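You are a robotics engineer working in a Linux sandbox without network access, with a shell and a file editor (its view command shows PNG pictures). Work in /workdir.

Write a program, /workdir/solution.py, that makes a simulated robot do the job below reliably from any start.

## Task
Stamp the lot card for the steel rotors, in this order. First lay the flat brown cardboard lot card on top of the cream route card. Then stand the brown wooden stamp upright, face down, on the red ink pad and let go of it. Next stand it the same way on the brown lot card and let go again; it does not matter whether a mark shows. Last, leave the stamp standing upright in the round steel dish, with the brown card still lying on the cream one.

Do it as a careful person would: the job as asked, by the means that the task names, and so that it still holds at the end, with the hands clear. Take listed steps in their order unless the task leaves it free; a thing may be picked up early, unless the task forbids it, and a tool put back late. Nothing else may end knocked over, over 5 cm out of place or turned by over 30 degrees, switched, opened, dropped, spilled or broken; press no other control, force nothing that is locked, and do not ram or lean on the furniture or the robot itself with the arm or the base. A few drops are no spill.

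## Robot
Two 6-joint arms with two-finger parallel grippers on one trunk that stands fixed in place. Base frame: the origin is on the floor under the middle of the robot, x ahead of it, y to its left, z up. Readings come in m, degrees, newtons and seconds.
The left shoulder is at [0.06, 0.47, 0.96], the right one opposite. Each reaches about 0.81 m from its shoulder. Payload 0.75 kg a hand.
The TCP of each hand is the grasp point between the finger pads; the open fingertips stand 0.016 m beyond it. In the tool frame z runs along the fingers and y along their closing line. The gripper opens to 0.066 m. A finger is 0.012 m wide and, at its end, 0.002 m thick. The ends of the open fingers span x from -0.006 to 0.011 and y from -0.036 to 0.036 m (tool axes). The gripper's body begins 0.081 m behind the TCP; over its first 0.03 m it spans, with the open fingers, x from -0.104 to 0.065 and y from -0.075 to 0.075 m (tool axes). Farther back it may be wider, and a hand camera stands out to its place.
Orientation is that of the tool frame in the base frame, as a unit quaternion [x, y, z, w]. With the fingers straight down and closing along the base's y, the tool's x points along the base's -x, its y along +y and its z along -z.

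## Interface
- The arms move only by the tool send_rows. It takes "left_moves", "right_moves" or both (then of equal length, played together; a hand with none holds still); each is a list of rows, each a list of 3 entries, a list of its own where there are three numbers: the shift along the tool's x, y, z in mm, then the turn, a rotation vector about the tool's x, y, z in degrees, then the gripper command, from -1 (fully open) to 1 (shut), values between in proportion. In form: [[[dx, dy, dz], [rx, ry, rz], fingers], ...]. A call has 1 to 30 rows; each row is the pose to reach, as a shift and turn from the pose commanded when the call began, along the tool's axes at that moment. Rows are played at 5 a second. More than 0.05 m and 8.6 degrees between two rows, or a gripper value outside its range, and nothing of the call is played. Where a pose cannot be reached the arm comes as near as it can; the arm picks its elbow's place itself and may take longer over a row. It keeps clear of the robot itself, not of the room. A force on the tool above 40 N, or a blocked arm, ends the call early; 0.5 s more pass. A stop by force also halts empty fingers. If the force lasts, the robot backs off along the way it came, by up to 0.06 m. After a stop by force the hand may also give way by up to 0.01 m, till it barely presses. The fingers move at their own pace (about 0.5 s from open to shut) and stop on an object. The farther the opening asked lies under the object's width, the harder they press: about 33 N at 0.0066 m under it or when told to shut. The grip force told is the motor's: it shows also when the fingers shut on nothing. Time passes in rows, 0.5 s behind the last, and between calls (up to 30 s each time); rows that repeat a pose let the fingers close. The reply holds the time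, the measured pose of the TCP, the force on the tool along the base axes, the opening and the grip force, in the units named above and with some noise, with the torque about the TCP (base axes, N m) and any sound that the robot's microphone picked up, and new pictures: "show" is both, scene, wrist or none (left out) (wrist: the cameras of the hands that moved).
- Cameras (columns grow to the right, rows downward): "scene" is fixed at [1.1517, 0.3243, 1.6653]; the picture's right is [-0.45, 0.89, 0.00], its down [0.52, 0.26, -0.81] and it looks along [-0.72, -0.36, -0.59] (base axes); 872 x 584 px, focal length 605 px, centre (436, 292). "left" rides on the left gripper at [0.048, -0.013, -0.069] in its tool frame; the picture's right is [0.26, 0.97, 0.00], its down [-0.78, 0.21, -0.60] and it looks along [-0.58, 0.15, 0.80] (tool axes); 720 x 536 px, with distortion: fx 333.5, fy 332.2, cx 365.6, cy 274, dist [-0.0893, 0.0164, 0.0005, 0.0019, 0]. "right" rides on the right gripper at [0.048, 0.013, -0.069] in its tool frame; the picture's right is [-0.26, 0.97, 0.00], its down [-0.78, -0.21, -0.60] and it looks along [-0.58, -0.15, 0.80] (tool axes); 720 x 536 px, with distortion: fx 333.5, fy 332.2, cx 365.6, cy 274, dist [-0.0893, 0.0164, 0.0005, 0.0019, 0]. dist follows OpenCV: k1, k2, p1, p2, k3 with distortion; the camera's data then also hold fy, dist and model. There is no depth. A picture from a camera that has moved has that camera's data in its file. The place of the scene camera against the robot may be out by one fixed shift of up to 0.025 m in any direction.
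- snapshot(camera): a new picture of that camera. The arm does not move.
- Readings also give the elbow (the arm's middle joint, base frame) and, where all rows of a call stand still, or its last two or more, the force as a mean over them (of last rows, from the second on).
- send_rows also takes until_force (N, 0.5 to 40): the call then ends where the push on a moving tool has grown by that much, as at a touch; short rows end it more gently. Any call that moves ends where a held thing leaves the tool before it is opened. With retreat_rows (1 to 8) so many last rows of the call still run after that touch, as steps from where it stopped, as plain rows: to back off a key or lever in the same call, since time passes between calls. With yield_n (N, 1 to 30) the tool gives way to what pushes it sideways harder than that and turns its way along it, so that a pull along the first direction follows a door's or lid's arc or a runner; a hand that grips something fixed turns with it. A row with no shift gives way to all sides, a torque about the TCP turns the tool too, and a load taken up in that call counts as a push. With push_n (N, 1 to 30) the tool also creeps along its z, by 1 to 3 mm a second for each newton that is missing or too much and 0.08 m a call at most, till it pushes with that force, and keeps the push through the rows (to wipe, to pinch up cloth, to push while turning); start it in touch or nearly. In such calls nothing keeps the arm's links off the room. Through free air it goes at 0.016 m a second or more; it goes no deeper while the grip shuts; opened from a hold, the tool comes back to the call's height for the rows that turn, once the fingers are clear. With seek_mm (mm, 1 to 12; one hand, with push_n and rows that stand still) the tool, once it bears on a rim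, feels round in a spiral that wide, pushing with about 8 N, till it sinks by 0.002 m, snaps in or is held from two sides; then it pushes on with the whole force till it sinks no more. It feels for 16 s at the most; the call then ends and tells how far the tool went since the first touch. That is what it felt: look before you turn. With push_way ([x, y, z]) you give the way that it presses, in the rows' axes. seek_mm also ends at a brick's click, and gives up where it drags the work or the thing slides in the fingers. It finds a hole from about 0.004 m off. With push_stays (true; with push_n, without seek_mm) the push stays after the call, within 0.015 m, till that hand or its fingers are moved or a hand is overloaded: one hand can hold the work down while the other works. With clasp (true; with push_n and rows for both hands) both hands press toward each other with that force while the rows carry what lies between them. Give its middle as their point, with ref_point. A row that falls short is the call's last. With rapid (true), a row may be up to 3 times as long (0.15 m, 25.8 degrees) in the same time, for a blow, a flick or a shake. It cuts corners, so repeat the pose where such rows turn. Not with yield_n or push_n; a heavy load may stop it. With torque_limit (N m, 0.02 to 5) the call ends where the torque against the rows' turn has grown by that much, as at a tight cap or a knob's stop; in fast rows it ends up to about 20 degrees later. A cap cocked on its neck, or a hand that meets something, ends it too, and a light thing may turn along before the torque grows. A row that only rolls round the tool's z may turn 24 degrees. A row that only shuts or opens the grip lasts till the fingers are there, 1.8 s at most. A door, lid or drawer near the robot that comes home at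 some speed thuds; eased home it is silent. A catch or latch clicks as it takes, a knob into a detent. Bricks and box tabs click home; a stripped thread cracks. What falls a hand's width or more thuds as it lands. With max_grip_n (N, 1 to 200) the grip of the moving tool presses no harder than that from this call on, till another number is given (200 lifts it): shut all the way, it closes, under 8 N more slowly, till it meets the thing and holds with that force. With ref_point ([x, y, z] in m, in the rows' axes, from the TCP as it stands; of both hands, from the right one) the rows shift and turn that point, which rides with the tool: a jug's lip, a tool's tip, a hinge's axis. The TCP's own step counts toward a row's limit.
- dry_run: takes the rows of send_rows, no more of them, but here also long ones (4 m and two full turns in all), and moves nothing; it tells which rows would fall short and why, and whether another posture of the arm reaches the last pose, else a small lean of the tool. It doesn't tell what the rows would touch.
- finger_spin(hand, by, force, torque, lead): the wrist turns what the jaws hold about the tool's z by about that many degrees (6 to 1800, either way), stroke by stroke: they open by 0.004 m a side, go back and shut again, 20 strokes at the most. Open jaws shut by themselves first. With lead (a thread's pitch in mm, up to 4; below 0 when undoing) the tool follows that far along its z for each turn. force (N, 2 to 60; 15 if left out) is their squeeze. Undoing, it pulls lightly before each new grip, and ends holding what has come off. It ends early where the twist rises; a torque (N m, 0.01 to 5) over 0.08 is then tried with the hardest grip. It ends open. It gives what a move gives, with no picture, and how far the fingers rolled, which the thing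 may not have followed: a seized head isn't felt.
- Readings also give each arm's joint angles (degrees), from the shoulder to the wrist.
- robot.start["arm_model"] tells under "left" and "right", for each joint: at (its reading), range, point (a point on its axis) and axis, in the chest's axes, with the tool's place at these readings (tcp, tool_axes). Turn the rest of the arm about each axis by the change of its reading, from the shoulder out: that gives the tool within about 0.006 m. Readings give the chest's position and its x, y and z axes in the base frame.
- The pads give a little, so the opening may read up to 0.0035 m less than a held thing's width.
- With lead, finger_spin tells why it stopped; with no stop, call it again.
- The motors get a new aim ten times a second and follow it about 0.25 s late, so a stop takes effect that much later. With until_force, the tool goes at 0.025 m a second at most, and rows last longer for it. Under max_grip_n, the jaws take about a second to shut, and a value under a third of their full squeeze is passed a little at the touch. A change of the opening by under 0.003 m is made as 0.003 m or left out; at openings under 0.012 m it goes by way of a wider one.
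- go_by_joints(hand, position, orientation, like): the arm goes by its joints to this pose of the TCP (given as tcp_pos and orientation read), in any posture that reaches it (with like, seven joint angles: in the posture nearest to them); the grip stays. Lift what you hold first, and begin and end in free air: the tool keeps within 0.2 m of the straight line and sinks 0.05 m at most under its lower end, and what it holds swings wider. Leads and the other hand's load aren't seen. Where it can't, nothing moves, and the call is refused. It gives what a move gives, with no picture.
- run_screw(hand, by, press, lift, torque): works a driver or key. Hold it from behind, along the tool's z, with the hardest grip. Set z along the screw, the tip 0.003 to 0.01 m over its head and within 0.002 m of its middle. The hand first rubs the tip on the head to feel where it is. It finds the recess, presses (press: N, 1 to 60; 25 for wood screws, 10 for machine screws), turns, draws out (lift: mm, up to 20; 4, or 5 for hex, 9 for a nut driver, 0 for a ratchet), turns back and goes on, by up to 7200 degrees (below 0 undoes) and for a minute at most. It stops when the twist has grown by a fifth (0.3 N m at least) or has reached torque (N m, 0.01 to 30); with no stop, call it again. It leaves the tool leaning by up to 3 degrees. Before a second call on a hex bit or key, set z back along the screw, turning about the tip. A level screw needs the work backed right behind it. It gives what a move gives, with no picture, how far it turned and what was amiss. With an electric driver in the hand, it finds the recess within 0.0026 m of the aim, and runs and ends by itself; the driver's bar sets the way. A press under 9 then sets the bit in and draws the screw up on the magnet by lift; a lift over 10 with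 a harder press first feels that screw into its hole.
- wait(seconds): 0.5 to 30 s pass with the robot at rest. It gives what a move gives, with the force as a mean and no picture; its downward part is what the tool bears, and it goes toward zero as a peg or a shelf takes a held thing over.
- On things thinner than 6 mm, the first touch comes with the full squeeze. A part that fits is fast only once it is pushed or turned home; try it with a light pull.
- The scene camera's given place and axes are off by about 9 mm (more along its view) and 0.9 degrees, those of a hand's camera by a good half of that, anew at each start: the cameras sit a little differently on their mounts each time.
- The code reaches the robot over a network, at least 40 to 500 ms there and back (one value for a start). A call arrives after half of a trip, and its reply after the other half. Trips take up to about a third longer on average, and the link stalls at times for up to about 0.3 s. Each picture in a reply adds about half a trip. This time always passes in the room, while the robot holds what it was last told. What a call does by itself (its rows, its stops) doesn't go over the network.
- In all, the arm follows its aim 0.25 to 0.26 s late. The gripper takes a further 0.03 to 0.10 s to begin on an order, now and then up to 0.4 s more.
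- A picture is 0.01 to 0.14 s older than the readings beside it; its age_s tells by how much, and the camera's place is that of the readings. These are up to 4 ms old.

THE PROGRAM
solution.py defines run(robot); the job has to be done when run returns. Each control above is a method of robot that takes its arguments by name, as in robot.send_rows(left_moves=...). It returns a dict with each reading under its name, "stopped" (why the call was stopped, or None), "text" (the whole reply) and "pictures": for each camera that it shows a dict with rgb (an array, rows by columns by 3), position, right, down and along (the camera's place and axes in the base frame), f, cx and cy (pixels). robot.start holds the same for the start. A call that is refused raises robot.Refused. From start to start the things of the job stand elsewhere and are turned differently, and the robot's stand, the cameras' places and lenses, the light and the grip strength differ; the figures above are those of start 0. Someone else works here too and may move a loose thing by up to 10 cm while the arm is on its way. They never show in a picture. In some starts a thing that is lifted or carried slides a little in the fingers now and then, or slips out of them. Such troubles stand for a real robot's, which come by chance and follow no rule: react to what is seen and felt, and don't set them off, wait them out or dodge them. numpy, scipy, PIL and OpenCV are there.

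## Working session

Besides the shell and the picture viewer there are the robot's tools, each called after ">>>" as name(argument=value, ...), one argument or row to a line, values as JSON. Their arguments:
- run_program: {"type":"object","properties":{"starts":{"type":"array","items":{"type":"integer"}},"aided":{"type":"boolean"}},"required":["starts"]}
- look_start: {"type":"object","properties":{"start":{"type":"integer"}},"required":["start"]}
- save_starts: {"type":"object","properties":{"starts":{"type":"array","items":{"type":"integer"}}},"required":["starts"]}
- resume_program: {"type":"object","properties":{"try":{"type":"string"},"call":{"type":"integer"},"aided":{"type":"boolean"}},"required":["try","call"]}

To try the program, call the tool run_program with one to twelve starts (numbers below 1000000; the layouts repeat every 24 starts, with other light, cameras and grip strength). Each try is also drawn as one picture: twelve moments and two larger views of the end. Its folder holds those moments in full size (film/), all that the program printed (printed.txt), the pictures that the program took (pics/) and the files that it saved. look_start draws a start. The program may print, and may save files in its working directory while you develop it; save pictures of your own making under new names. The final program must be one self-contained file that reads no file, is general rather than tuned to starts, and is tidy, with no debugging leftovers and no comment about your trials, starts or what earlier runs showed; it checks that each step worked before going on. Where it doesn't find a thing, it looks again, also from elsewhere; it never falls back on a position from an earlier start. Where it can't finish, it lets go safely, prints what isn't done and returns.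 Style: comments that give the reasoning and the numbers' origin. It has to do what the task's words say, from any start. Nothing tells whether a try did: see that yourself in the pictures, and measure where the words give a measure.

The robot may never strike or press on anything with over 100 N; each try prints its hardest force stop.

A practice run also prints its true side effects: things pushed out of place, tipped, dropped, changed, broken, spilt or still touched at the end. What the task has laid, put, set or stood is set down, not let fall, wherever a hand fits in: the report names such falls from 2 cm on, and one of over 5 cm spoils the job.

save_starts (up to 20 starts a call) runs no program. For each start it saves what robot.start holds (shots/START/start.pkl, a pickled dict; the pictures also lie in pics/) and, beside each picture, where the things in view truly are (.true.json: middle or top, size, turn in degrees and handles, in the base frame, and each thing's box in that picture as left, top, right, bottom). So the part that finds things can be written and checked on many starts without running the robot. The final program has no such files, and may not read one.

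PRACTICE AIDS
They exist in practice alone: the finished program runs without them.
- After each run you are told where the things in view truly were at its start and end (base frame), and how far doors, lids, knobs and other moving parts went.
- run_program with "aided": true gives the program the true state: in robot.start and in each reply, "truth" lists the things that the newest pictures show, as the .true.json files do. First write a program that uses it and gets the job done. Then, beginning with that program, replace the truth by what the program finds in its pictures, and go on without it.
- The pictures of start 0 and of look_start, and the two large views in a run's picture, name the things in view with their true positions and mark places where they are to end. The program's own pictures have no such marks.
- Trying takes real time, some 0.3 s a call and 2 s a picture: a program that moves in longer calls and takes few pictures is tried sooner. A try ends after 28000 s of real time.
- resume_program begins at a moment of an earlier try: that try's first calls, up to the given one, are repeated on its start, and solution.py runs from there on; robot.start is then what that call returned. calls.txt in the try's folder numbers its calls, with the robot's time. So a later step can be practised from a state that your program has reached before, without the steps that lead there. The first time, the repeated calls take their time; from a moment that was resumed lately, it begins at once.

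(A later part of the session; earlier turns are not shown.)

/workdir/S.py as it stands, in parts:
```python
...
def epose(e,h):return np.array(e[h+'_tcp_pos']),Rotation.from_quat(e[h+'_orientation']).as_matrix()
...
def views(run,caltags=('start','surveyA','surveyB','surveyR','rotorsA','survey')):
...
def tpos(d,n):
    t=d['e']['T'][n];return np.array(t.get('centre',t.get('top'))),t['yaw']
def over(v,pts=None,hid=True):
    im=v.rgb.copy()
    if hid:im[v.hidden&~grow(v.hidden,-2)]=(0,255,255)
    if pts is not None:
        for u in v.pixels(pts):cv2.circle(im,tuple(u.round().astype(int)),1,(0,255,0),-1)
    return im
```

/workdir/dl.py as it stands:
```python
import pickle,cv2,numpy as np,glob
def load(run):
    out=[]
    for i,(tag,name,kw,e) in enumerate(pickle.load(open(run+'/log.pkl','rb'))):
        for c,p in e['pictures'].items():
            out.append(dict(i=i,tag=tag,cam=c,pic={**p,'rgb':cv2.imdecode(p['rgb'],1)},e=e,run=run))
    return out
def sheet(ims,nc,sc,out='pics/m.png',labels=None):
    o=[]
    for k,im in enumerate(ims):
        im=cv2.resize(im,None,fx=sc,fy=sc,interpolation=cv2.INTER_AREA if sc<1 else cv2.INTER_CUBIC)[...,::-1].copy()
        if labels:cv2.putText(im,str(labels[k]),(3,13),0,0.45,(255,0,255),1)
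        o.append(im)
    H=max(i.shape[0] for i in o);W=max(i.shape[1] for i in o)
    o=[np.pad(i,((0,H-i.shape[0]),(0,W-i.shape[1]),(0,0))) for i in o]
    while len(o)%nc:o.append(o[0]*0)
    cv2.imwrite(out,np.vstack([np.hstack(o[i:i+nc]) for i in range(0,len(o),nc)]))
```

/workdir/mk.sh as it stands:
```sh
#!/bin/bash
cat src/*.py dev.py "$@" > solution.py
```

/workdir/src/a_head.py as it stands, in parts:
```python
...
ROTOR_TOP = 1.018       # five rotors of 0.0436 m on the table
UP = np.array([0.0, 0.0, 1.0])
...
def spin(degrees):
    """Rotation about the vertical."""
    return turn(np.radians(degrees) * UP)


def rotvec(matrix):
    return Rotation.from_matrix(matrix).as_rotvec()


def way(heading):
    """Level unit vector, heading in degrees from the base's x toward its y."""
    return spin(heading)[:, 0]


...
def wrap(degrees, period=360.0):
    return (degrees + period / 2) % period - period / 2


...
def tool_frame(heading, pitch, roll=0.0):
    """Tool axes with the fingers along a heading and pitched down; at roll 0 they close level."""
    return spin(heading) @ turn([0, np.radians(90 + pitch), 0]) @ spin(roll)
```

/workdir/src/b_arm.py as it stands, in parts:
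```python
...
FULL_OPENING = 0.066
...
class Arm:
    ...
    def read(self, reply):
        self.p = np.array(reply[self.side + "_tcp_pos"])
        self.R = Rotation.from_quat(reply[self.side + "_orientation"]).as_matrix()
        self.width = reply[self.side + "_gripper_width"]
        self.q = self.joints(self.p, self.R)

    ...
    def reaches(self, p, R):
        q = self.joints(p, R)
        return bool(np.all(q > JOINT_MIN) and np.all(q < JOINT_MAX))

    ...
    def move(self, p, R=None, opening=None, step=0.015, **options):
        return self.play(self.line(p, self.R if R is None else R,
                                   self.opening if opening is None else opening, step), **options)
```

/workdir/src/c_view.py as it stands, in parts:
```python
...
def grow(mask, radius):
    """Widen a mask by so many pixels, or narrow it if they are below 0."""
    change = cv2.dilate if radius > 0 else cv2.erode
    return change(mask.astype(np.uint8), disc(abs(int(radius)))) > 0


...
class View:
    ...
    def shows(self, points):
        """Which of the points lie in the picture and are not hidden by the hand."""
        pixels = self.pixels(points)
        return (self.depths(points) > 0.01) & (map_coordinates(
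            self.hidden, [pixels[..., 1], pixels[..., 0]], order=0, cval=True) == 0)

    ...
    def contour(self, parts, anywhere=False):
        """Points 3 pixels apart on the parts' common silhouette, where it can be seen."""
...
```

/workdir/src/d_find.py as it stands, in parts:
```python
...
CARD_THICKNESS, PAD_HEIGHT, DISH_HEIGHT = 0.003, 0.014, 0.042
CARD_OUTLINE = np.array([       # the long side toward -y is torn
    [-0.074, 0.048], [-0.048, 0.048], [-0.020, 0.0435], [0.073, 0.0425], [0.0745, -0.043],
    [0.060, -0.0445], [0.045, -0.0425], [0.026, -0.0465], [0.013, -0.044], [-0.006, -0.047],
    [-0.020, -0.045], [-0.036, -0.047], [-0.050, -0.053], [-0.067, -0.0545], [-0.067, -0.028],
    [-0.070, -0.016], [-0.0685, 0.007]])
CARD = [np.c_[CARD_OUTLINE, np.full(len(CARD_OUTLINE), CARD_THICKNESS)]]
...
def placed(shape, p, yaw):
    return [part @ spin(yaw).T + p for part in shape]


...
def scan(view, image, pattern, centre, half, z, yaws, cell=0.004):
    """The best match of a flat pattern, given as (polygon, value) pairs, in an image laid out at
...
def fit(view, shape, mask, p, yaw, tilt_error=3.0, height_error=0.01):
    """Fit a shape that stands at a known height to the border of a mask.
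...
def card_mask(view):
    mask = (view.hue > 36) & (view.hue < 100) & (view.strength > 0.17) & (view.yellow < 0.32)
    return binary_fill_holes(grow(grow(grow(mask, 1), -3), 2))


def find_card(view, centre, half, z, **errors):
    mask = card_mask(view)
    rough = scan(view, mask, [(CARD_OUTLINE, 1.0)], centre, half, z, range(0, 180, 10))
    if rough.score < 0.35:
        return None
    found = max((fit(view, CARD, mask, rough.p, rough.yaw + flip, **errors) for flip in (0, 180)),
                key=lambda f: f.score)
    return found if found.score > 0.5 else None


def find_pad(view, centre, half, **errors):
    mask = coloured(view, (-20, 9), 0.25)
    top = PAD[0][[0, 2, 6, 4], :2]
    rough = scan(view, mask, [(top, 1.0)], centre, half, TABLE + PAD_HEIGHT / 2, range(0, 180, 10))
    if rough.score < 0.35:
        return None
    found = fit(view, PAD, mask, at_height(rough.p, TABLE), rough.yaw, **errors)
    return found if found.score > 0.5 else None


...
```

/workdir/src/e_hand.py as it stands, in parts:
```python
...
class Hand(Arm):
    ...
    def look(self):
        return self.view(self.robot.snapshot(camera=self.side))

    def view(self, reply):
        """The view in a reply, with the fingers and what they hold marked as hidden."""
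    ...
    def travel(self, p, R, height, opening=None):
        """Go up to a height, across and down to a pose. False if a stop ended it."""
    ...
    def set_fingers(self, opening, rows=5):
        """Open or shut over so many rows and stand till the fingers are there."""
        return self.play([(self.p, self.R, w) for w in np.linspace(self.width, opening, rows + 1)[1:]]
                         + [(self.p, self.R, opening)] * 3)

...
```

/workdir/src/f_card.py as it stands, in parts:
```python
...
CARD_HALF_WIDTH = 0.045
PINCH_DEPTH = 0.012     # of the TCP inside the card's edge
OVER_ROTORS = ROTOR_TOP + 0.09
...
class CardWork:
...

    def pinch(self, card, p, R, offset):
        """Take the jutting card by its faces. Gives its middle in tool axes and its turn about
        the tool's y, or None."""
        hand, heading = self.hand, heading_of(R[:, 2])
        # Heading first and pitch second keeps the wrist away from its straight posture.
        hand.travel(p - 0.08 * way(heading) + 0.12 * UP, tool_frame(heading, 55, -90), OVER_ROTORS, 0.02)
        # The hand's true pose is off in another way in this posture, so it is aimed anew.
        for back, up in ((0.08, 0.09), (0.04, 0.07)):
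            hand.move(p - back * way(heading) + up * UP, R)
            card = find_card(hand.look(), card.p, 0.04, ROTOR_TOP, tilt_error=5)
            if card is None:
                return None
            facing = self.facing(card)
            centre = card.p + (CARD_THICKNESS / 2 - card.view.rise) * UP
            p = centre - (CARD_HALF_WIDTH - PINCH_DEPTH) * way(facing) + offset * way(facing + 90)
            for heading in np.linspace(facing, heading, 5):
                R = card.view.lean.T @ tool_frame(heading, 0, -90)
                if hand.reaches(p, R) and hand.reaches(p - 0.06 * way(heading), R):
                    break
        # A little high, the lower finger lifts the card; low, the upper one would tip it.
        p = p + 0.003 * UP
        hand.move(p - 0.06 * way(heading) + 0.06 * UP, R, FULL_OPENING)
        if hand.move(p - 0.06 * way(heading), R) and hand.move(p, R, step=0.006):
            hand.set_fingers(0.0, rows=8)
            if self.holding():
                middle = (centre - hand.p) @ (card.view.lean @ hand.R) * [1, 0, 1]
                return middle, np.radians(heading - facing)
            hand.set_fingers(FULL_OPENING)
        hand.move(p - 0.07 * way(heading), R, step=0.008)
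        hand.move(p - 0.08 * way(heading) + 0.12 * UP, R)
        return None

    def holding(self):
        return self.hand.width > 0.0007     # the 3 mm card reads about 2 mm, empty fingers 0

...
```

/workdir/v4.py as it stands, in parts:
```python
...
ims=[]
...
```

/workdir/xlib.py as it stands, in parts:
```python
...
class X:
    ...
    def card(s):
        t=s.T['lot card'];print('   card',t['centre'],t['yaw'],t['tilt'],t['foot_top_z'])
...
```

View /workdir/runs/015_start0/film.png

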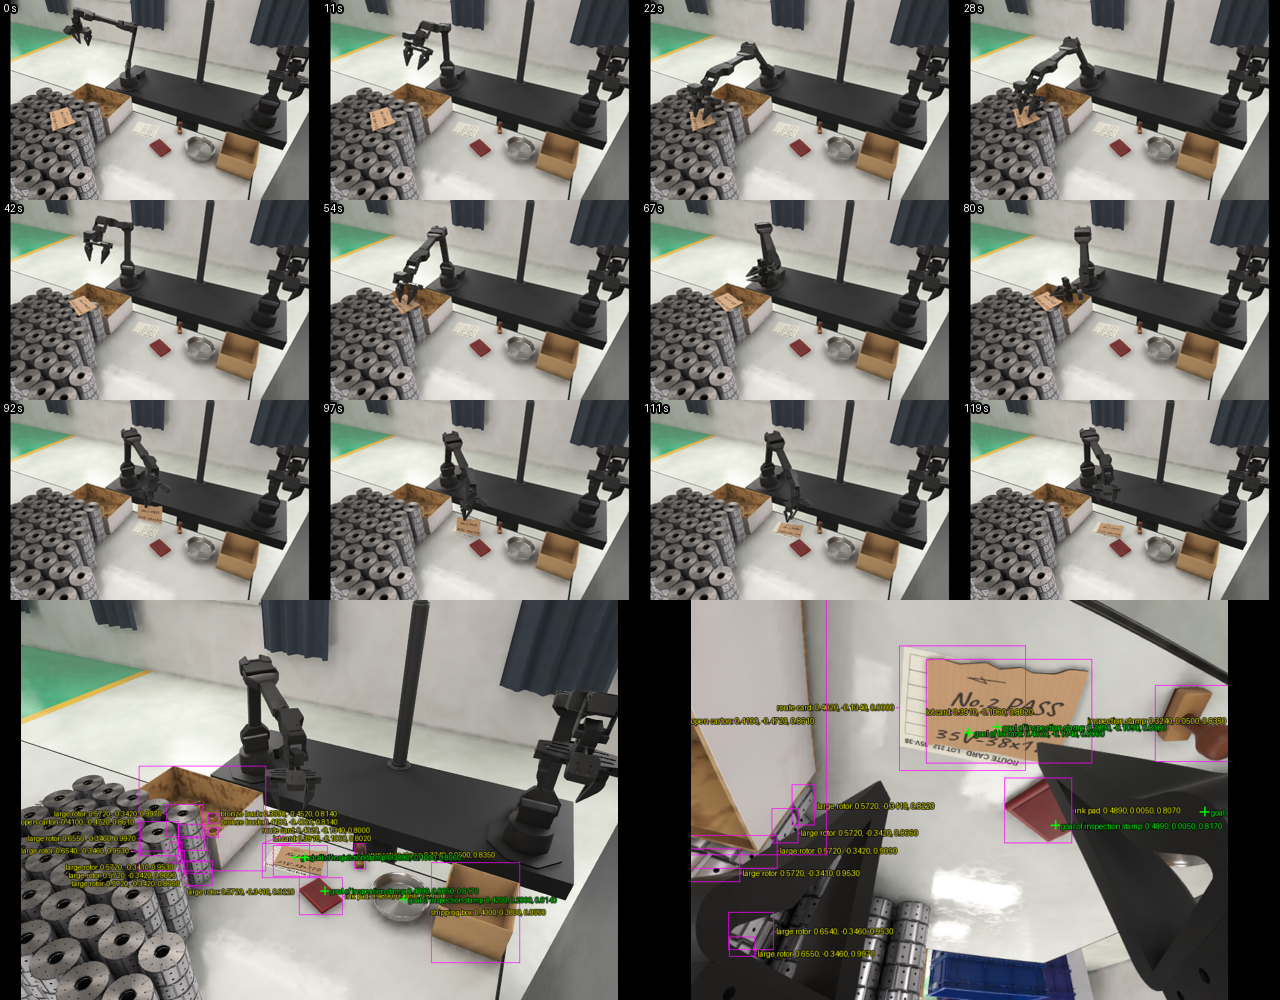

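```bash
cd /workdir && cat > sh.py <<'E'
from S import *
import sys
# sh.py run scale ncols idx...
r=glob.glob('runs/'+sys.argv[1]+'*')[0];ims=[];lab=[];idx=[int(a) for a in sys.argv[4:]]
for d in views(r):
    if d['i'] in idx or not idx:ims.append(over(d['v']));lab.append('%d %s'%(d['i'],d['tag']))
sheet(ims,int(sys.argv[3]),float(sys.argv[2]),labels=lab)
E
python sh.py 015 0.6 3 26 36 39 41 51 63
```

```text
(no output)
```

View /workdir/pics/m.png

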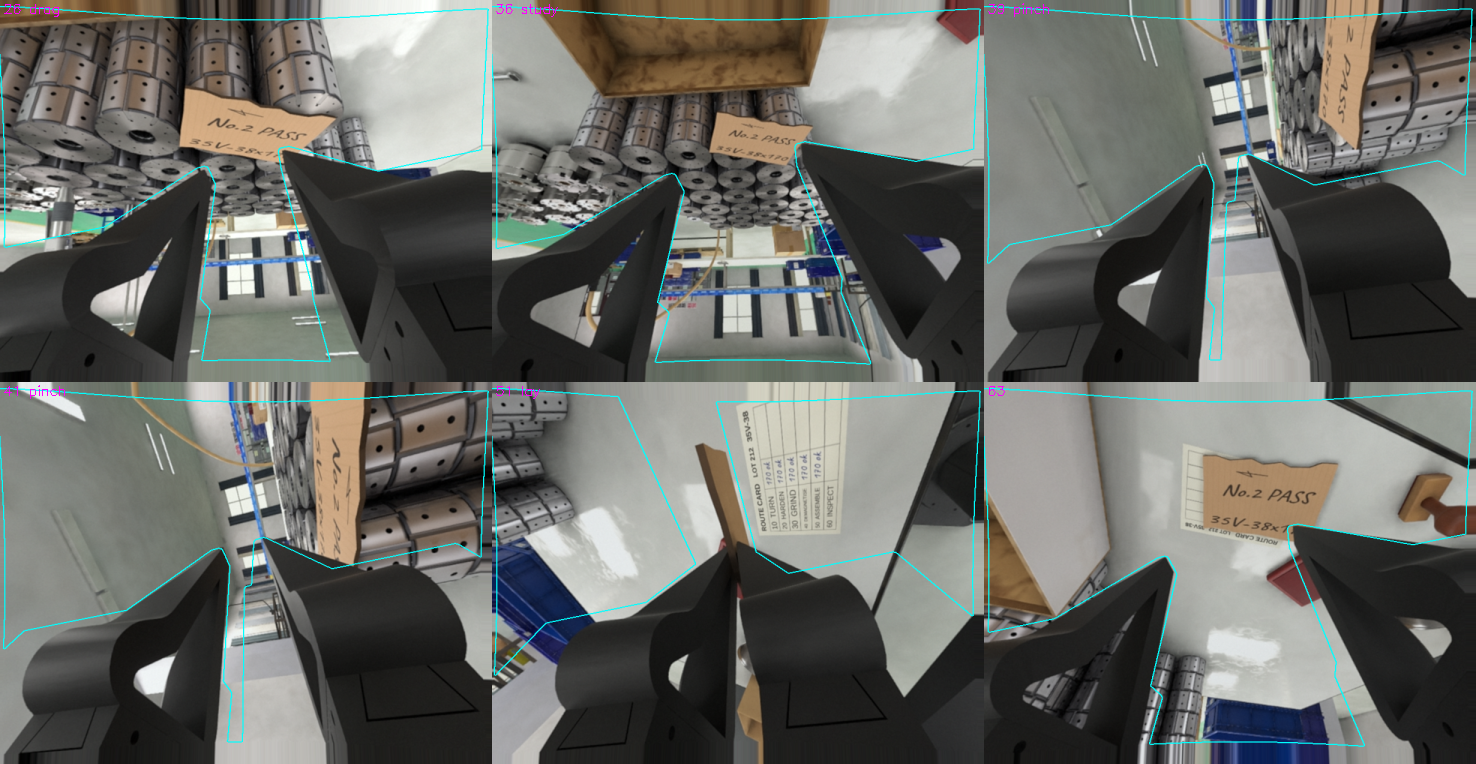

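```bash
cd /workdir && cat > v5.py <<'E'
from S import *
import sys
ims=[]
for r in sorted(glob.glob(sys.argv[1])):
  for d in views(r):
    if d['tag'].endswith('pinch'):
        P=tpos(d,'lot card')[0];v=d['v']
        f=find_card(v,P,0.05,ROTOR_TOP,tilt_error=5)
        if f is None:ims.append(over(v)[:400,300:]);continue
        print(d['i'],f.score,f.p-P,f.yaw,np.degrees(rotvec(f.view.lean)),f.view.rise,d['p'],d['mount'],'tool',(f.p-f.view.rise*UP-d['p'])@(f.view.lean@d['R']))
        im=over(f.view,f.view.contour(placed(CARD,f.p,f.yaw)));m=card_mask(v);im[m&~grow(m,-1)]=(255,0,0)
        ims.append(im[:400,300:])
sheet(ims,3,1.0)
E
python v5.py runs/015*
```

```text
39 0.9347341518489207 [-0.0096 -0.0428 -0.002 ] 245.2458469822846 [-3.7594 -1.125   0.    ] 0.011177231062715856 [ 0.4358 -0.3515  1.1085] [ 0.0019  0.0045 -0.0045] tool [0.0286 0.1041 0.126 ]
41 0.775952982942892 [-0.0031 -0.0606 -0.002 ] 72.39288588543594 [-4.8925  2.6895  0.    ] 0.017515458788244728 [ 0.4721 -0.4051  1.078 ] [ 0.0019  0.0045 -0.0045] tool [0.0008 0.0732 0.0905]
```

View /workdir/pics/m.png

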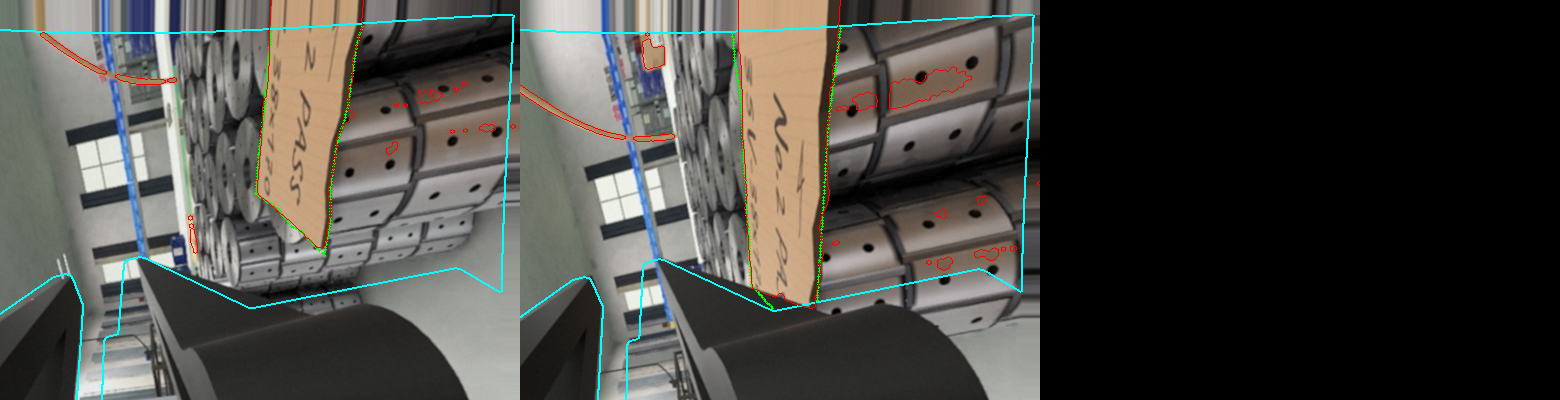

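```bash
cd /workdir && python - <<'E'
s=open('src/d_find.py').read()
i=s.index('def find_card(');j=s.index('def find_pad(')
s=s[:i]+'''def find_card(view, centre, half, z, yaw=None, **errors):
    """The lot card lying at height z, turned about as told or in any way."""
    mask = card_mask(view)
    yaws, flips = (range(0, 180, 10), (0, 180)) if yaw is None else (yaw + np.arange(-15, 16, 5), (0,))
    rough = scan(view, mask, [(CARD_OUTLINE, 1.0)], centre, half, z, yaws)
    if rough.score < 0.35:
        return None
    found = max((fit(view, CARD, mask, rough.p, rough.yaw + flip, **errors) for flip in flips),
                key=lambda f: f.score)
    return found if found.score > 0.5 else None


'''+s[j:]
open('src/d_find.py','w').write(s)
s=open('src/f_card.py').read()
i=s.index('    def pinch(self');j=s.index('    def holding(')
s=s[:i]+'''    def pinch(self, card, p, R, offset):
        """Take the jutting card by its faces. Gives its middle in tool axes and its turn about
        the tool's y, or None."""
        hand, facing = self.hand, self.facing(card)
        ahead, left = way(facing), way(facing + 90)
        # Heading first and pitch second keeps the wrist away from its straight posture.
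        hand.travel(p - 0.07 * ahead + 0.12 * UP, tool_frame(facing, 55, -90), OVER_ROTORS, 0.0)
        # The hand is off in another way in this posture, so it is aimed anew, from where the
        # card's left end shows. The card's seeming turn tells the error of the hand's heading.
        hand.move(p - 0.07 * ahead + 0.10 * UP, R)
        seen = find_card(hand.look(), card.p, 0.05, ROTOR_TOP, card.yaw, tilt_error=5)
        if seen is None:
            return None
        skew = wrap(card.yaw - seen.yaw)
        error = spin(skew) @ seen.view.lean
        centre = hand.p + spin(skew) @ (seen.p - hand.p) + (CARD_THICKNESS / 2 - seen.view.rise) * UP
        # A little high, the lower finger lifts the card; low, the upper one would tip it.
        p = centre - (CARD_HALF_WIDTH - PINCH_DEPTH) * ahead + offset * left + 0.003 * UP
        for askew in np.linspace(0, skew, 5):
            R = error.T @ tool_frame(facing + askew, 0, -90)
            if hand.reaches(p, R) and hand.reaches(p - 0.06 * ahead, R):
                break
        hand.move(p - 0.06 * ahead + 0.06 * UP, R, FULL_OPENING)
        if hand.move(p - 0.06 * ahead, R) and hand.move(p, R, step=0.006):
            hand.set_fingers(0.0, rows=8)
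            if self.holding():
                return (centre - hand.p) @ (error @ hand.R) * [1, 0, 1], np.radians(askew)
            hand.set_fingers(FULL_OPENING)
        hand.move(p - 0.07 * ahead, R, step=0.008)
        hand.move(p - 0.07 * ahead + 0.12 * UP, R)
        return None

'''+s[j:]
open('src/f_card.py','w').write(s)
E
cat >> dev.py <<'E'
E
./mk.sh e9.py
```

```text
(no output)
```

>>> run_program(
  starts=[0,1,19],
  aided=true,
)

```text
start 0: the program ran to its end; ended at 128 s after 68 calls; force stops 0; side effects: none; picture: runs/016_start0/film.png
truly, at the start (base frame, m): lot card middle [0.709, -0.404, 1.02], turned -90.0 degrees; route card middle [0.4, -0.135, 0.8], turned -84.0 degrees; inspection stamp middle [0.324, 0.05, 0.835], turned -155.0 degrees; ink pad middle [0.489, 0.005, 0.807], turned -115.0 degrees; dish top [0.42, 0.2, 0.814], turned -1.0 degrees; shipping box middle [0.4, 0.38, 0.855], turned -90.0 degrees; scored bush middle [0.325, -0.532, 0.814], turned -90.0 degrees; bronze bush middle [0.353, -0.552, 0.814], turned -90.0 degrees; large rotor middle [0.582, -0.672, 0.997], turned -85.0 degrees; bronze bush middle [0.42, -0.602, 0.814], turned -90.0 degrees; right parts cupboard door middle [0.329, 0.818, 0.92], turned to 0.0 degrees (shut 0.0, open 105.0); large rotor middle [0.586, -0.589, 0.997], turned -72.0 degrees; large rotor middle [0.582, -0.672, 0.953], turned -81.0 degrees; open carton middle [0.41, -0.472, 0.861], turned -90.0 degrees
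truly, at the end (base frame, m): lot card middle [0.399, -0.122, 0.802], turned -52.0 degrees; route card middle [0.41, -0.128, 0.8], turned -84.0 degrees; inspection stamp middle [0.324, 0.05, 0.835], turned -155.0 degrees; ink pad middle [0.489, 0.005, 0.807], turned -115.0 degrees; dish top [0.42, 0.2, 0.814], turned -1.0 degrees; large rotor middle [0.572, -0.341, 0.953], turned -86.0 degrees; large rotor middle [0.572, -0.342, 0.997], turned -57.0 degrees; large rotor middle [0.572, -0.342, 0.909], turned -76.0 degrees; bronze bush middle [0.418, -0.402, 0.814], turned -90.0 degrees; large rotor middle [0.572, -0.342, 0.866], turned -72.0 degrees; large rotor middle [0.572, -0.341, 0.822], turned -77.0 degrees; bronze bush middle [0.359, -0.452, 0.814], turned -90.0 degrees; open carton middle [0.41, -0.472, 0.861], turned -90.0 degrees; shipping box middle [0.4, 0.38, 0.855], turned -90.0 degrees; large rotor middle [0.654, -0.346, 0.953], turned -55.0 degrees; large rotor middle [0.655, -0.346, 0.997], turned -60.0 degrees
truly, parts that move: right parts cupboard door turns from 0 (shut) to 105 (open) degrees: 0 at the start, 0 to 0 on the way, 0 at the end
 #4  route 0.78 err(-31 2) dyaw -2 lean(0.0 0.0) rise 0 true [ 0.4   -0.135  0.8  ] -84.0 0
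 #6  lot c 0.95 err(-10 1) dyaw -35 lean(-2.5 -1.6) rise 10 true [ 0.709 -0.404  1.02 ] -90.0 0
 #8 study lot c 0.98 err(-6 4) dyaw -34 lean(-3.3 -0.9) rise 5 true [ 0.709 -0.404  1.02 ] -90.0 0
 #8 plan_drag (array([-0.1531,  0.0165,  0.    ]), 0)
 #10 drag lot c 0.98 err(-1 -7) dyaw -36 lean(-4.3 -1.1) rise 5 true [ 0.709 -0.404  1.02 ] -90.0 0
 #16 touch True off [1. 1. 5.] z 1.0365
 #24 study lot c 0.94 err(-6 5) dyaw -34 lean(-3.7 -1.3) rise 4 true [ 0.587 -0.391  1.02 ] -82.0 0
 #24 plan_drag (array([-0.0371,  0.0045,  0.    ]), 0)
 #26 drag lot c 0.94 err(-1 -4) dyaw -36 lean(-4.3 -1.3) rise 4 true [ 0.587 -0.391  1.02 ] -82.0 0
 #32 touch True off [ 2. -1.  4.] z 1.0380
 #37 study lot c 0.95 err(-7 6) dyaw -35 lean(-3.8 -1.6) rise 3 true [ 0.552 -0.386  1.02 ] -77.0 0
 #40 pinch lot c 0.92 err(-8 -40) dyaw -40 lean(-3.7 -1.0) rise 13 true [ 0.552 -0.386  1.02 ] -77.0 0
 #44 fingers 0.0 0.0024
 #44 pinch (array([-0.0071,  0.    ,  0.0289]), np.float64(0.0))
 #50 lay route 0.82 err(-19 -4) dyaw -4 lean(0.0 0.0) rise 0 true [ 0.4   -0.135  0.8  ] -84.0 0
 #62 touch True off [ 2.  2. -5.] z 0.8640
 #63 fingers 0.066 0.0656
 #68  lot c 0.98 err(-1 -3) dyaw -37 lean(-1.5 -4.5) rise 4 true [ 0.399 -0.122  0.802] -52.0 0
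(array([ 0.399, -0.122,  0.802]), -52.0, 0) (array([ 0.41 , -0.128,  0.8  ]), -84.0, 0)

start 1: the program ran to its end; ended at 104 s after 67 calls; force stops 0; side effects: none; picture: runs/016_start1/film.png
truly, at the start (base frame, m): lot card middle [0.659, -0.254, 1.02], turned -90.0 degrees; route card middle [0.35, 0.015, 0.8], turned -84.0 degrees; inspection stamp middle [0.336, 0.171, 0.835], turned -35.0 degrees; ink pad middle [0.481, 0.051, 0.807], turned -55.0 degrees; dish top [0.446, 0.312, 0.814], turned -15.0 degrees; large rotor middle [0.532, -0.522, 0.997], turned -85.0 degrees; large rotor middle [0.532, -0.522, 0.953], turned -81.0 degrees; large rotor middle [0.537, -0.439, 0.997], turned -72.0 degrees; large rotor middle [0.532, -0.521, 0.909], turned -70.0 degrees; large rotor middle [0.537, -0.439, 0.953], turned -56.0 degrees; large rotor middle [0.617, -0.526, 0.997], turned -78.0 degrees; bronze bush middle [0.37, -0.452, 0.814], turned -90.0 degrees; large rotor middle [0.532, -0.522, 0.866], turned -88.0 degrees; bronze bush middle [0.303, -0.402, 0.814], turned -90.0 degrees; large rotor middle [0.529, -0.356, 0.997], turned -82.0 degrees; large rotor middle [0.617, -0.526, 0.953], turned -67.0 degrees
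truly, at the end (base frame, m): lot card middle [0.363, 0.027, 0.802], turned -50.0 degrees; route card middle [0.353, 0.024, 0.8], turned -82.0 degrees; inspection stamp middle [0.336, 0.171, 0.835], turned -35.0 degrees; ink pad middle [0.481, 0.051, 0.807], turned -55.0 degrees; dish top [0.446, 0.312, 0.814], turned -15.0 degrees; bronze bush middle [0.318, -0.202, 0.814], turned -90.0 degrees; large rotor middle [0.522, -0.191, 0.953], turned -86.0 degrees; large rotor middle [0.522, -0.191, 0.997], turned -57.0 degrees; large rotor middle [0.522, -0.192, 0.909], turned -76.0 degrees; large rotor middle [0.522, -0.192, 0.866], turned -72.0 degrees; bronze bush middle [0.368, -0.252, 0.814], turned -90.0 degrees; large rotor middle [0.522, -0.191, 0.822], turned -77.0 degrees; large rotor middle [0.605, -0.196, 0.953], turned -55.0 degrees; large rotor middle [0.605, -0.196, 0.997], turned -60.0 degrees; bronze bush middle [0.309, -0.302, 0.814], turned -90.0 degrees; large rotor middle [0.605, -0.195, 0.909], turned -87.0 degrees
 #4  route 0.65 err(-16 32) dyaw 2 lean(0.0 0.0) rise 0 true [0.35  0.015 0.8  ] -84.0 0
 #6  lot c 0.98 err(-10 11) dyaw -31 lean(-1.1 0.4) rise -7 true [ 0.659 -0.254  1.02 ] -90.0 0
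 #8 study lot c 0.95 err(-5 13) dyaw -32 lean(-1.3 1.7) rise -2 true [ 0.659 -0.254  1.02 ] -90.0 0
 #8 plan_drag (array([-0.1549,  0.0104,  0.    ]), 0)
 #10 drag lot c 0.98 err(-3 3) dyaw -33 lean(-1.2 1.8) rise -5 true [ 0.659 -0.254  1.02 ] -90.0 0
 #16 touch True off [1. 1. 4.] z 1.0462
 #24 study lot c 0.94 err(-8 16) dyaw -31 lean(-1.2 1.3) rise -3 true [ 0.54  -0.247  1.02 ] -81.0 0
 #24 plan_drag (array([-0.0389,  0.0104,  0.    ]), 0)
 #26 drag lot c 0.91 err(-4 6) dyaw -32 lean(-1.6 1.9) rise -4 true [ 0.54  -0.247  1.02 ] -81.0 0
 #32 touch True off [ 2. -0.  5.] z 1.0457
 #37 study lot c 0.95 err(-5 14) dyaw -31 lean(-1.8 -0.2) rise -6 true [ 0.503 -0.24   1.02 ] -79.0 0
 #40 pinch lot c 0.85 err(-7 -9) dyaw -33 lean(0.6 -4.0) rise 10 true [ 0.503 -0.24   1.02 ] -79.0 0
 #44 fingers 0.0 0.0019
 #44 pinch (array([0.0052, 0.    , 0.0316]), np.float64(0.0))
 #50 lay route 0.72 err(-6 11) dyaw 2 lean(0.0 0.0) rise 0 true [0.35  0.015 0.8  ] -84.0 0
 #52 lay route 0.75 err(-6 11) dyaw 4 lean(0.0 0.0) rise 0 true [0.35  0.015 0.8  ] -84.0 0
 #61 touch True off [1. 4. 2.] z 0.8736
 #62 fingers 0.066 0.0659
 #67  lot c 0.98 err(-2 11) dyaw -31 lean(-1.3 -2.2) rise 4 true [0.363 0.027 0.802] -50.0 0
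(array([0.363, 0.027, 0.802]), -50.0, 0) (array([0.353, 0.024, 0.8  ]), -82.0, 0)

start 19: the program ran to its end; ended at 107 s after 62 calls; force stops 0; side effects: none; picture: runs/016_start19/film.png
truly, at the start (base frame, m): lot card middle [0.659, -0.454, 1.02], turned -90.0 degrees; route card middle [0.35, -0.185, 0.8], turned -84.0 degrees; inspection stamp middle [0.355, -0.083, 0.835], turned 34.0 degrees; ink pad middle [0.471, -0.079, 0.807], turned -10.0 degrees; dish top [0.381, 0.132, 0.814], turned -36.0 degrees; shipping box middle [0.35, 0.33, 0.855], turned -90.0 degrees; scored bush middle [0.276, -0.582, 0.814], turned -90.0 degrees; bronze bush middle [0.303, -0.602, 0.814], turned -90.0 degrees; large rotor middle [0.532, -0.722, 0.997], turned -85.0 degrees; large rotor middle [0.537, -0.639, 0.997], turned -72.0 degrees; bronze bush middle [0.37, -0.652, 0.814], turned -90.0 degrees; large rotor middle [0.532, -0.722, 0.953], turned -81.0 degrees; open carton middle [0.361, -0.522, 0.861], turned -90.0 degrees; large rotor middle [0.529, -0.556, 0.997], turned -82.0 degrees; large rotor middle [0.537, -0.639, 0.953], turned -56.0 degrees; bronze bush middle [0.309, -0.502, 0.814], turned -90.0 degrees
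truly, at the end (base frame, m): lot card middle [0.362, -0.176, 0.802], turned -51.0 degrees; route card middle [0.356, -0.178, 0.8], turned -83.0 degrees; inspection stamp middle [0.355, -0.083, 0.835], turned 34.0 degrees; ink pad middle [0.471, -0.079, 0.807], turned -10.0 degrees; dish top [0.381, 0.132, 0.814], turned -36.0 degrees; large rotor middle [0.522, -0.391, 0.953], turned -86.0 degrees; large rotor middle [0.522, -0.391, 0.997], turned -57.0 degrees; large rotor middle [0.522, -0.392, 0.909], turned -76.0 degrees; large rotor middle [0.522, -0.392, 0.866], turned -72.0 degrees; large rotor middle [0.522, -0.391, 0.822], turned -77.0 degrees; bronze bush middle [0.309, -0.502, 0.814], turned -90.0 degrees; large rotor middle [0.605, -0.396, 0.953], turned -55.0 degrees; shipping box middle [0.35, 0.33, 0.855], turned -90.0 degrees; large rotor middle [0.605, -0.396, 0.997], turned -60.0 degrees; large rotor middle [0.537, -0.474, 0.997], turned -61.0 degrees; open carton middle [0.361, -0.522, 0.861], turned -90.0 degrees
 #4  route 0.72 err(-5 0) dyaw 4 lean(0.0 0.0) rise 0 true [ 0.35  -0.185  0.8  ] -84.0 0
 #6  lot c 0.96 err(-1 6) dyaw -31 lean(0.9 0.3) rise 6 true [ 0.659 -0.454  1.02 ] -90.0 0
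 #8 study lot c 0.98 err(-4 9) dyaw -31 lean(0.7 0.9) rise 2 true [ 0.659 -0.454  1.02 ] -90.0 0
 #8 plan_drag (array([-0.1485, -0.0657,  0.    ]), 0)
 #10 drag lot c 0.98 err(-1 2) dyaw -32 lean(0.8 0.5) rise 2 true [ 0.659 -0.454  1.02 ] -90.0 0
 #16 touch True off [0. 0. 3.] z 1.0392
 #24 study lot c 0.96 err(-4 10) dyaw -31 lean(0.3 1.1) rise 5 true [ 0.543 -0.502  1.02 ] -86.0 0
 #24 plan_drag (array([-0.0385, -0.0137,  0.    ]), 0)
 #26 drag lot c 0.96 err(-1 3) dyaw -32 lean(0.2 1.2) rise 4 true [ 0.543 -0.502  1.02 ] -86.0 0
 #31 touch True off [ 2. -0.  6.] z 1.0390
 #36 study lot c 0.95 err(-3 10) dyaw -31 lean(0.4 0.6) rise 2 true [ 0.505 -0.513  1.02 ] -85.0 0
 #39 pinch lot c 0.83 err(-14 -11) dyaw -35 lean(1.0 -1.9) rise 1 true [ 0.505 -0.513  1.02 ] -85.0 0
 #43 fingers 0.0 0.0019
 #43 pinch (array([0.0018, 0.    , 0.0302]), np.float64(0.0))
 #49 lay route 0.73 err(-2 -3) dyaw 2 lean(0.0 0.0) rise 0 true [ 0.35  -0.185  0.8  ] -84.0 0
 #56 touch True off [3. 2. 6.] z 0.8768
 #57 fingers 0.066 0.0661
 #62  lot c 0.97 err(0 -0) dyaw -32 lean(-0.2 -1.6) rise 2 true [ 0.362 -0.176  0.802] -51.0 0
(array([ 0.362, -0.176,  0.802]), -51.0, 0) (array([ 0.356, -0.178,  0.8  ]), -83.0, 0)
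```

```bash
cd /workdir && cat > td.py <<'E'
from S import *
import sys
for r in sorted(glob.glob('runs/'+sys.argv[1]+'*')):
    print(r);L=pickle.load(open(r+'/log.pkl','rb'))
    for i,(tag,name,kw,e) in enumerate(L):
        if name=='send_rows' and int(sys.argv[2])<=i<=int(sys.argv[3]):
            h='left' if 'left_moves' in kw else 'right';p,R=epose(L[i-1][3],h);row=kw[h+'_moves'][-1]
            d=np.array(e[h+'_tcp_pos'])
            print(i,tag[-22:],'cmd',(R@row[0]).round(1),'moved',((d-p)*1000).round(1),'z %.4f'%d[2],'F',e[h+'_ft_force'],e[h+'_gripper_width'])
E
python td.py 016_start0 51 66; python td.py 016_start19 50 60
```

```text
runs/016_start0
51 lay/move cmd [ 13.8  -6.5 -57. ] moved [ 13.4  -5.7 -56.8] z 0.9098 F [0.2, 3.3, 5.7] 0.002
52 lay/touch_down/move cmd [ -0.5   0.3 -25.3] moved [  0.2  -0.4 -25. ] z 0.8848 F [1.4, 2.4, 5.2] 0.002
53 lay/touch_down cmd [-0.8  1.  -3. ] moved [ 0.1 -0.8 -3.6] z 0.8812 F [1.6, 2.2, 5.3] 0.002
54 lay/touch_down cmd [2.7 4.6 3.3] moved [ 1.2  1.2 -0.5] z 0.8807 F [-8.8, -10.5, -0.3] 0.002
55 lay/touch_down cmd [-3.  -1.4 -7. ] moved [-0.9  1.6 -2.7] z 0.8780 F [2.7, 2.2, 4.7] 0.002
56 lay/touch_down cmd [-1.  -2.2 -5.5] moved [-1.  -1.4 -5.5] z 0.8725 F [1.4, 2.1, 6.2] 0.002
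57 lay/touch_down cmd [4.4 3.4 3.5] moved [ 1.   1.5 -1.1] z 0.8714 F [-8.3, -11.2, 0.3] 0.002
58 lay/touch_down cmd [-2.6 -5.1 -8. ] moved [ 0.5 -0.2 -1. ] z 0.8704 F [0.9, 2.8, 7.8] 0.0024
59 lay/touch_down cmd [-0.2  0.1 -4.4] moved [ 0.6 -0.5 -3.9] z 0.8665 F [0.3, 1.2, 8.8] 0.0024
60 lay/touch_down cmd [-1.  1. -3.] moved [ 0.2 -0.3 -1. ] z 0.8655 F [2.0, 1.0, 10.6] 0.0024
61 lay/touch_down cmd [-0.8  0.8 -3. ] moved [ 0.5  1.4 -1.1] z 0.8644 F [1.0, 1.7, 14.7] 0.0024
62 lay/touch_down cmd [ 0.1 -1.9 -3.2] moved [-0.2  0.2 -0.4] z 0.8640 F [-0.4, 1.6, 16.2] 0.0024
63 lay/set_fingers cmd [2.6 1.3 9.2] moved [-2.7 -2.5 -9.8] z 0.8542 F [0.4, -0.2, -1.5] 0.0656
64 lay cmd [-21.3   2.8 -30.1] moved [-17.3   3.9 -21. ] z 0.8332 F [2.3, 2.2, 4.5] 0.0656
65 lay/move cmd [-24.8  -1.5  10.2] moved [-27.3  -5.2  -4.7] z 0.8285 F [9.3, 12.4, -5.9] 0.0656
66 lay/move cmd [  0.    6.9 121.7] moved [ -2.1   5.  117.5] z 0.9460 F [0.4, -0.8, -8.0] 0.0656
runs/016_start19
50 lay/move cmd [  3.2  -3.2 -57.7] moved [  2.6  -1.5 -56.7] z 0.9119 F [1.4, 3.7, 7.2] 0.0019
51 lay/touch_down/move cmd [  0.8  -1.6 -26.1] moved [  1.7  -2.9 -26.5] z 0.8854 F [1.1, 3.3, 6.8] 0.0019
52 lay/touch_down cmd [-1.7  2.3 -3. ] moved [ 0.1  0.2 -4.4] z 0.8810 F [1.5, -1.6, 6.7] 0.0019
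53 lay/touch_down cmd [-1.  1. -3.] moved [ 0.   1.7 -1. ] z 0.8800 F [1.3, 1.5, 7.9] 0.0019
54 lay/touch_down cmd [-0.  0. -3.] moved [ 0.2  0.4 -1.4] z 0.8786 F [2.7, 1.4, 10.2] 0.0019
55 lay/touch_down cmd [ 0.  0. -3.] moved [ 0.7  0.7 -1.8] z 0.8768 F [0.1, 0.1, 11.3] 0.0023
56 lay/touch_down cmd [-0.1 -0.  -3.1] moved [0.9 0.4 0. ] z 0.8768 F [1.2, 0.9, 15.9] 0.0019
57 lay/set_fingers cmd [1.8 1.9 6.2] moved [-2.3  0.  -5.5] z 0.8713 F [2.7, 3.6, 1.8] 0.0661
58 lay cmd [-20.2  -2.5 -33.4] moved [-17.2   0.2 -28.5] z 0.8428 F [2.4, 2.4, 6.1] 0.0661
59 lay/move cmd [-24.8  -3.9  10.3] moved [-26.8  -6.6  -0.6] z 0.8422 F [8.4, 9.2, -7.5] 0.0661
60 lay/move cmd [ -0.5   3.6 120.5] moved [ -2.4   0.4 115.9] z 0.9581 F [0.0, -1.5, -10.1] 0.0661
```

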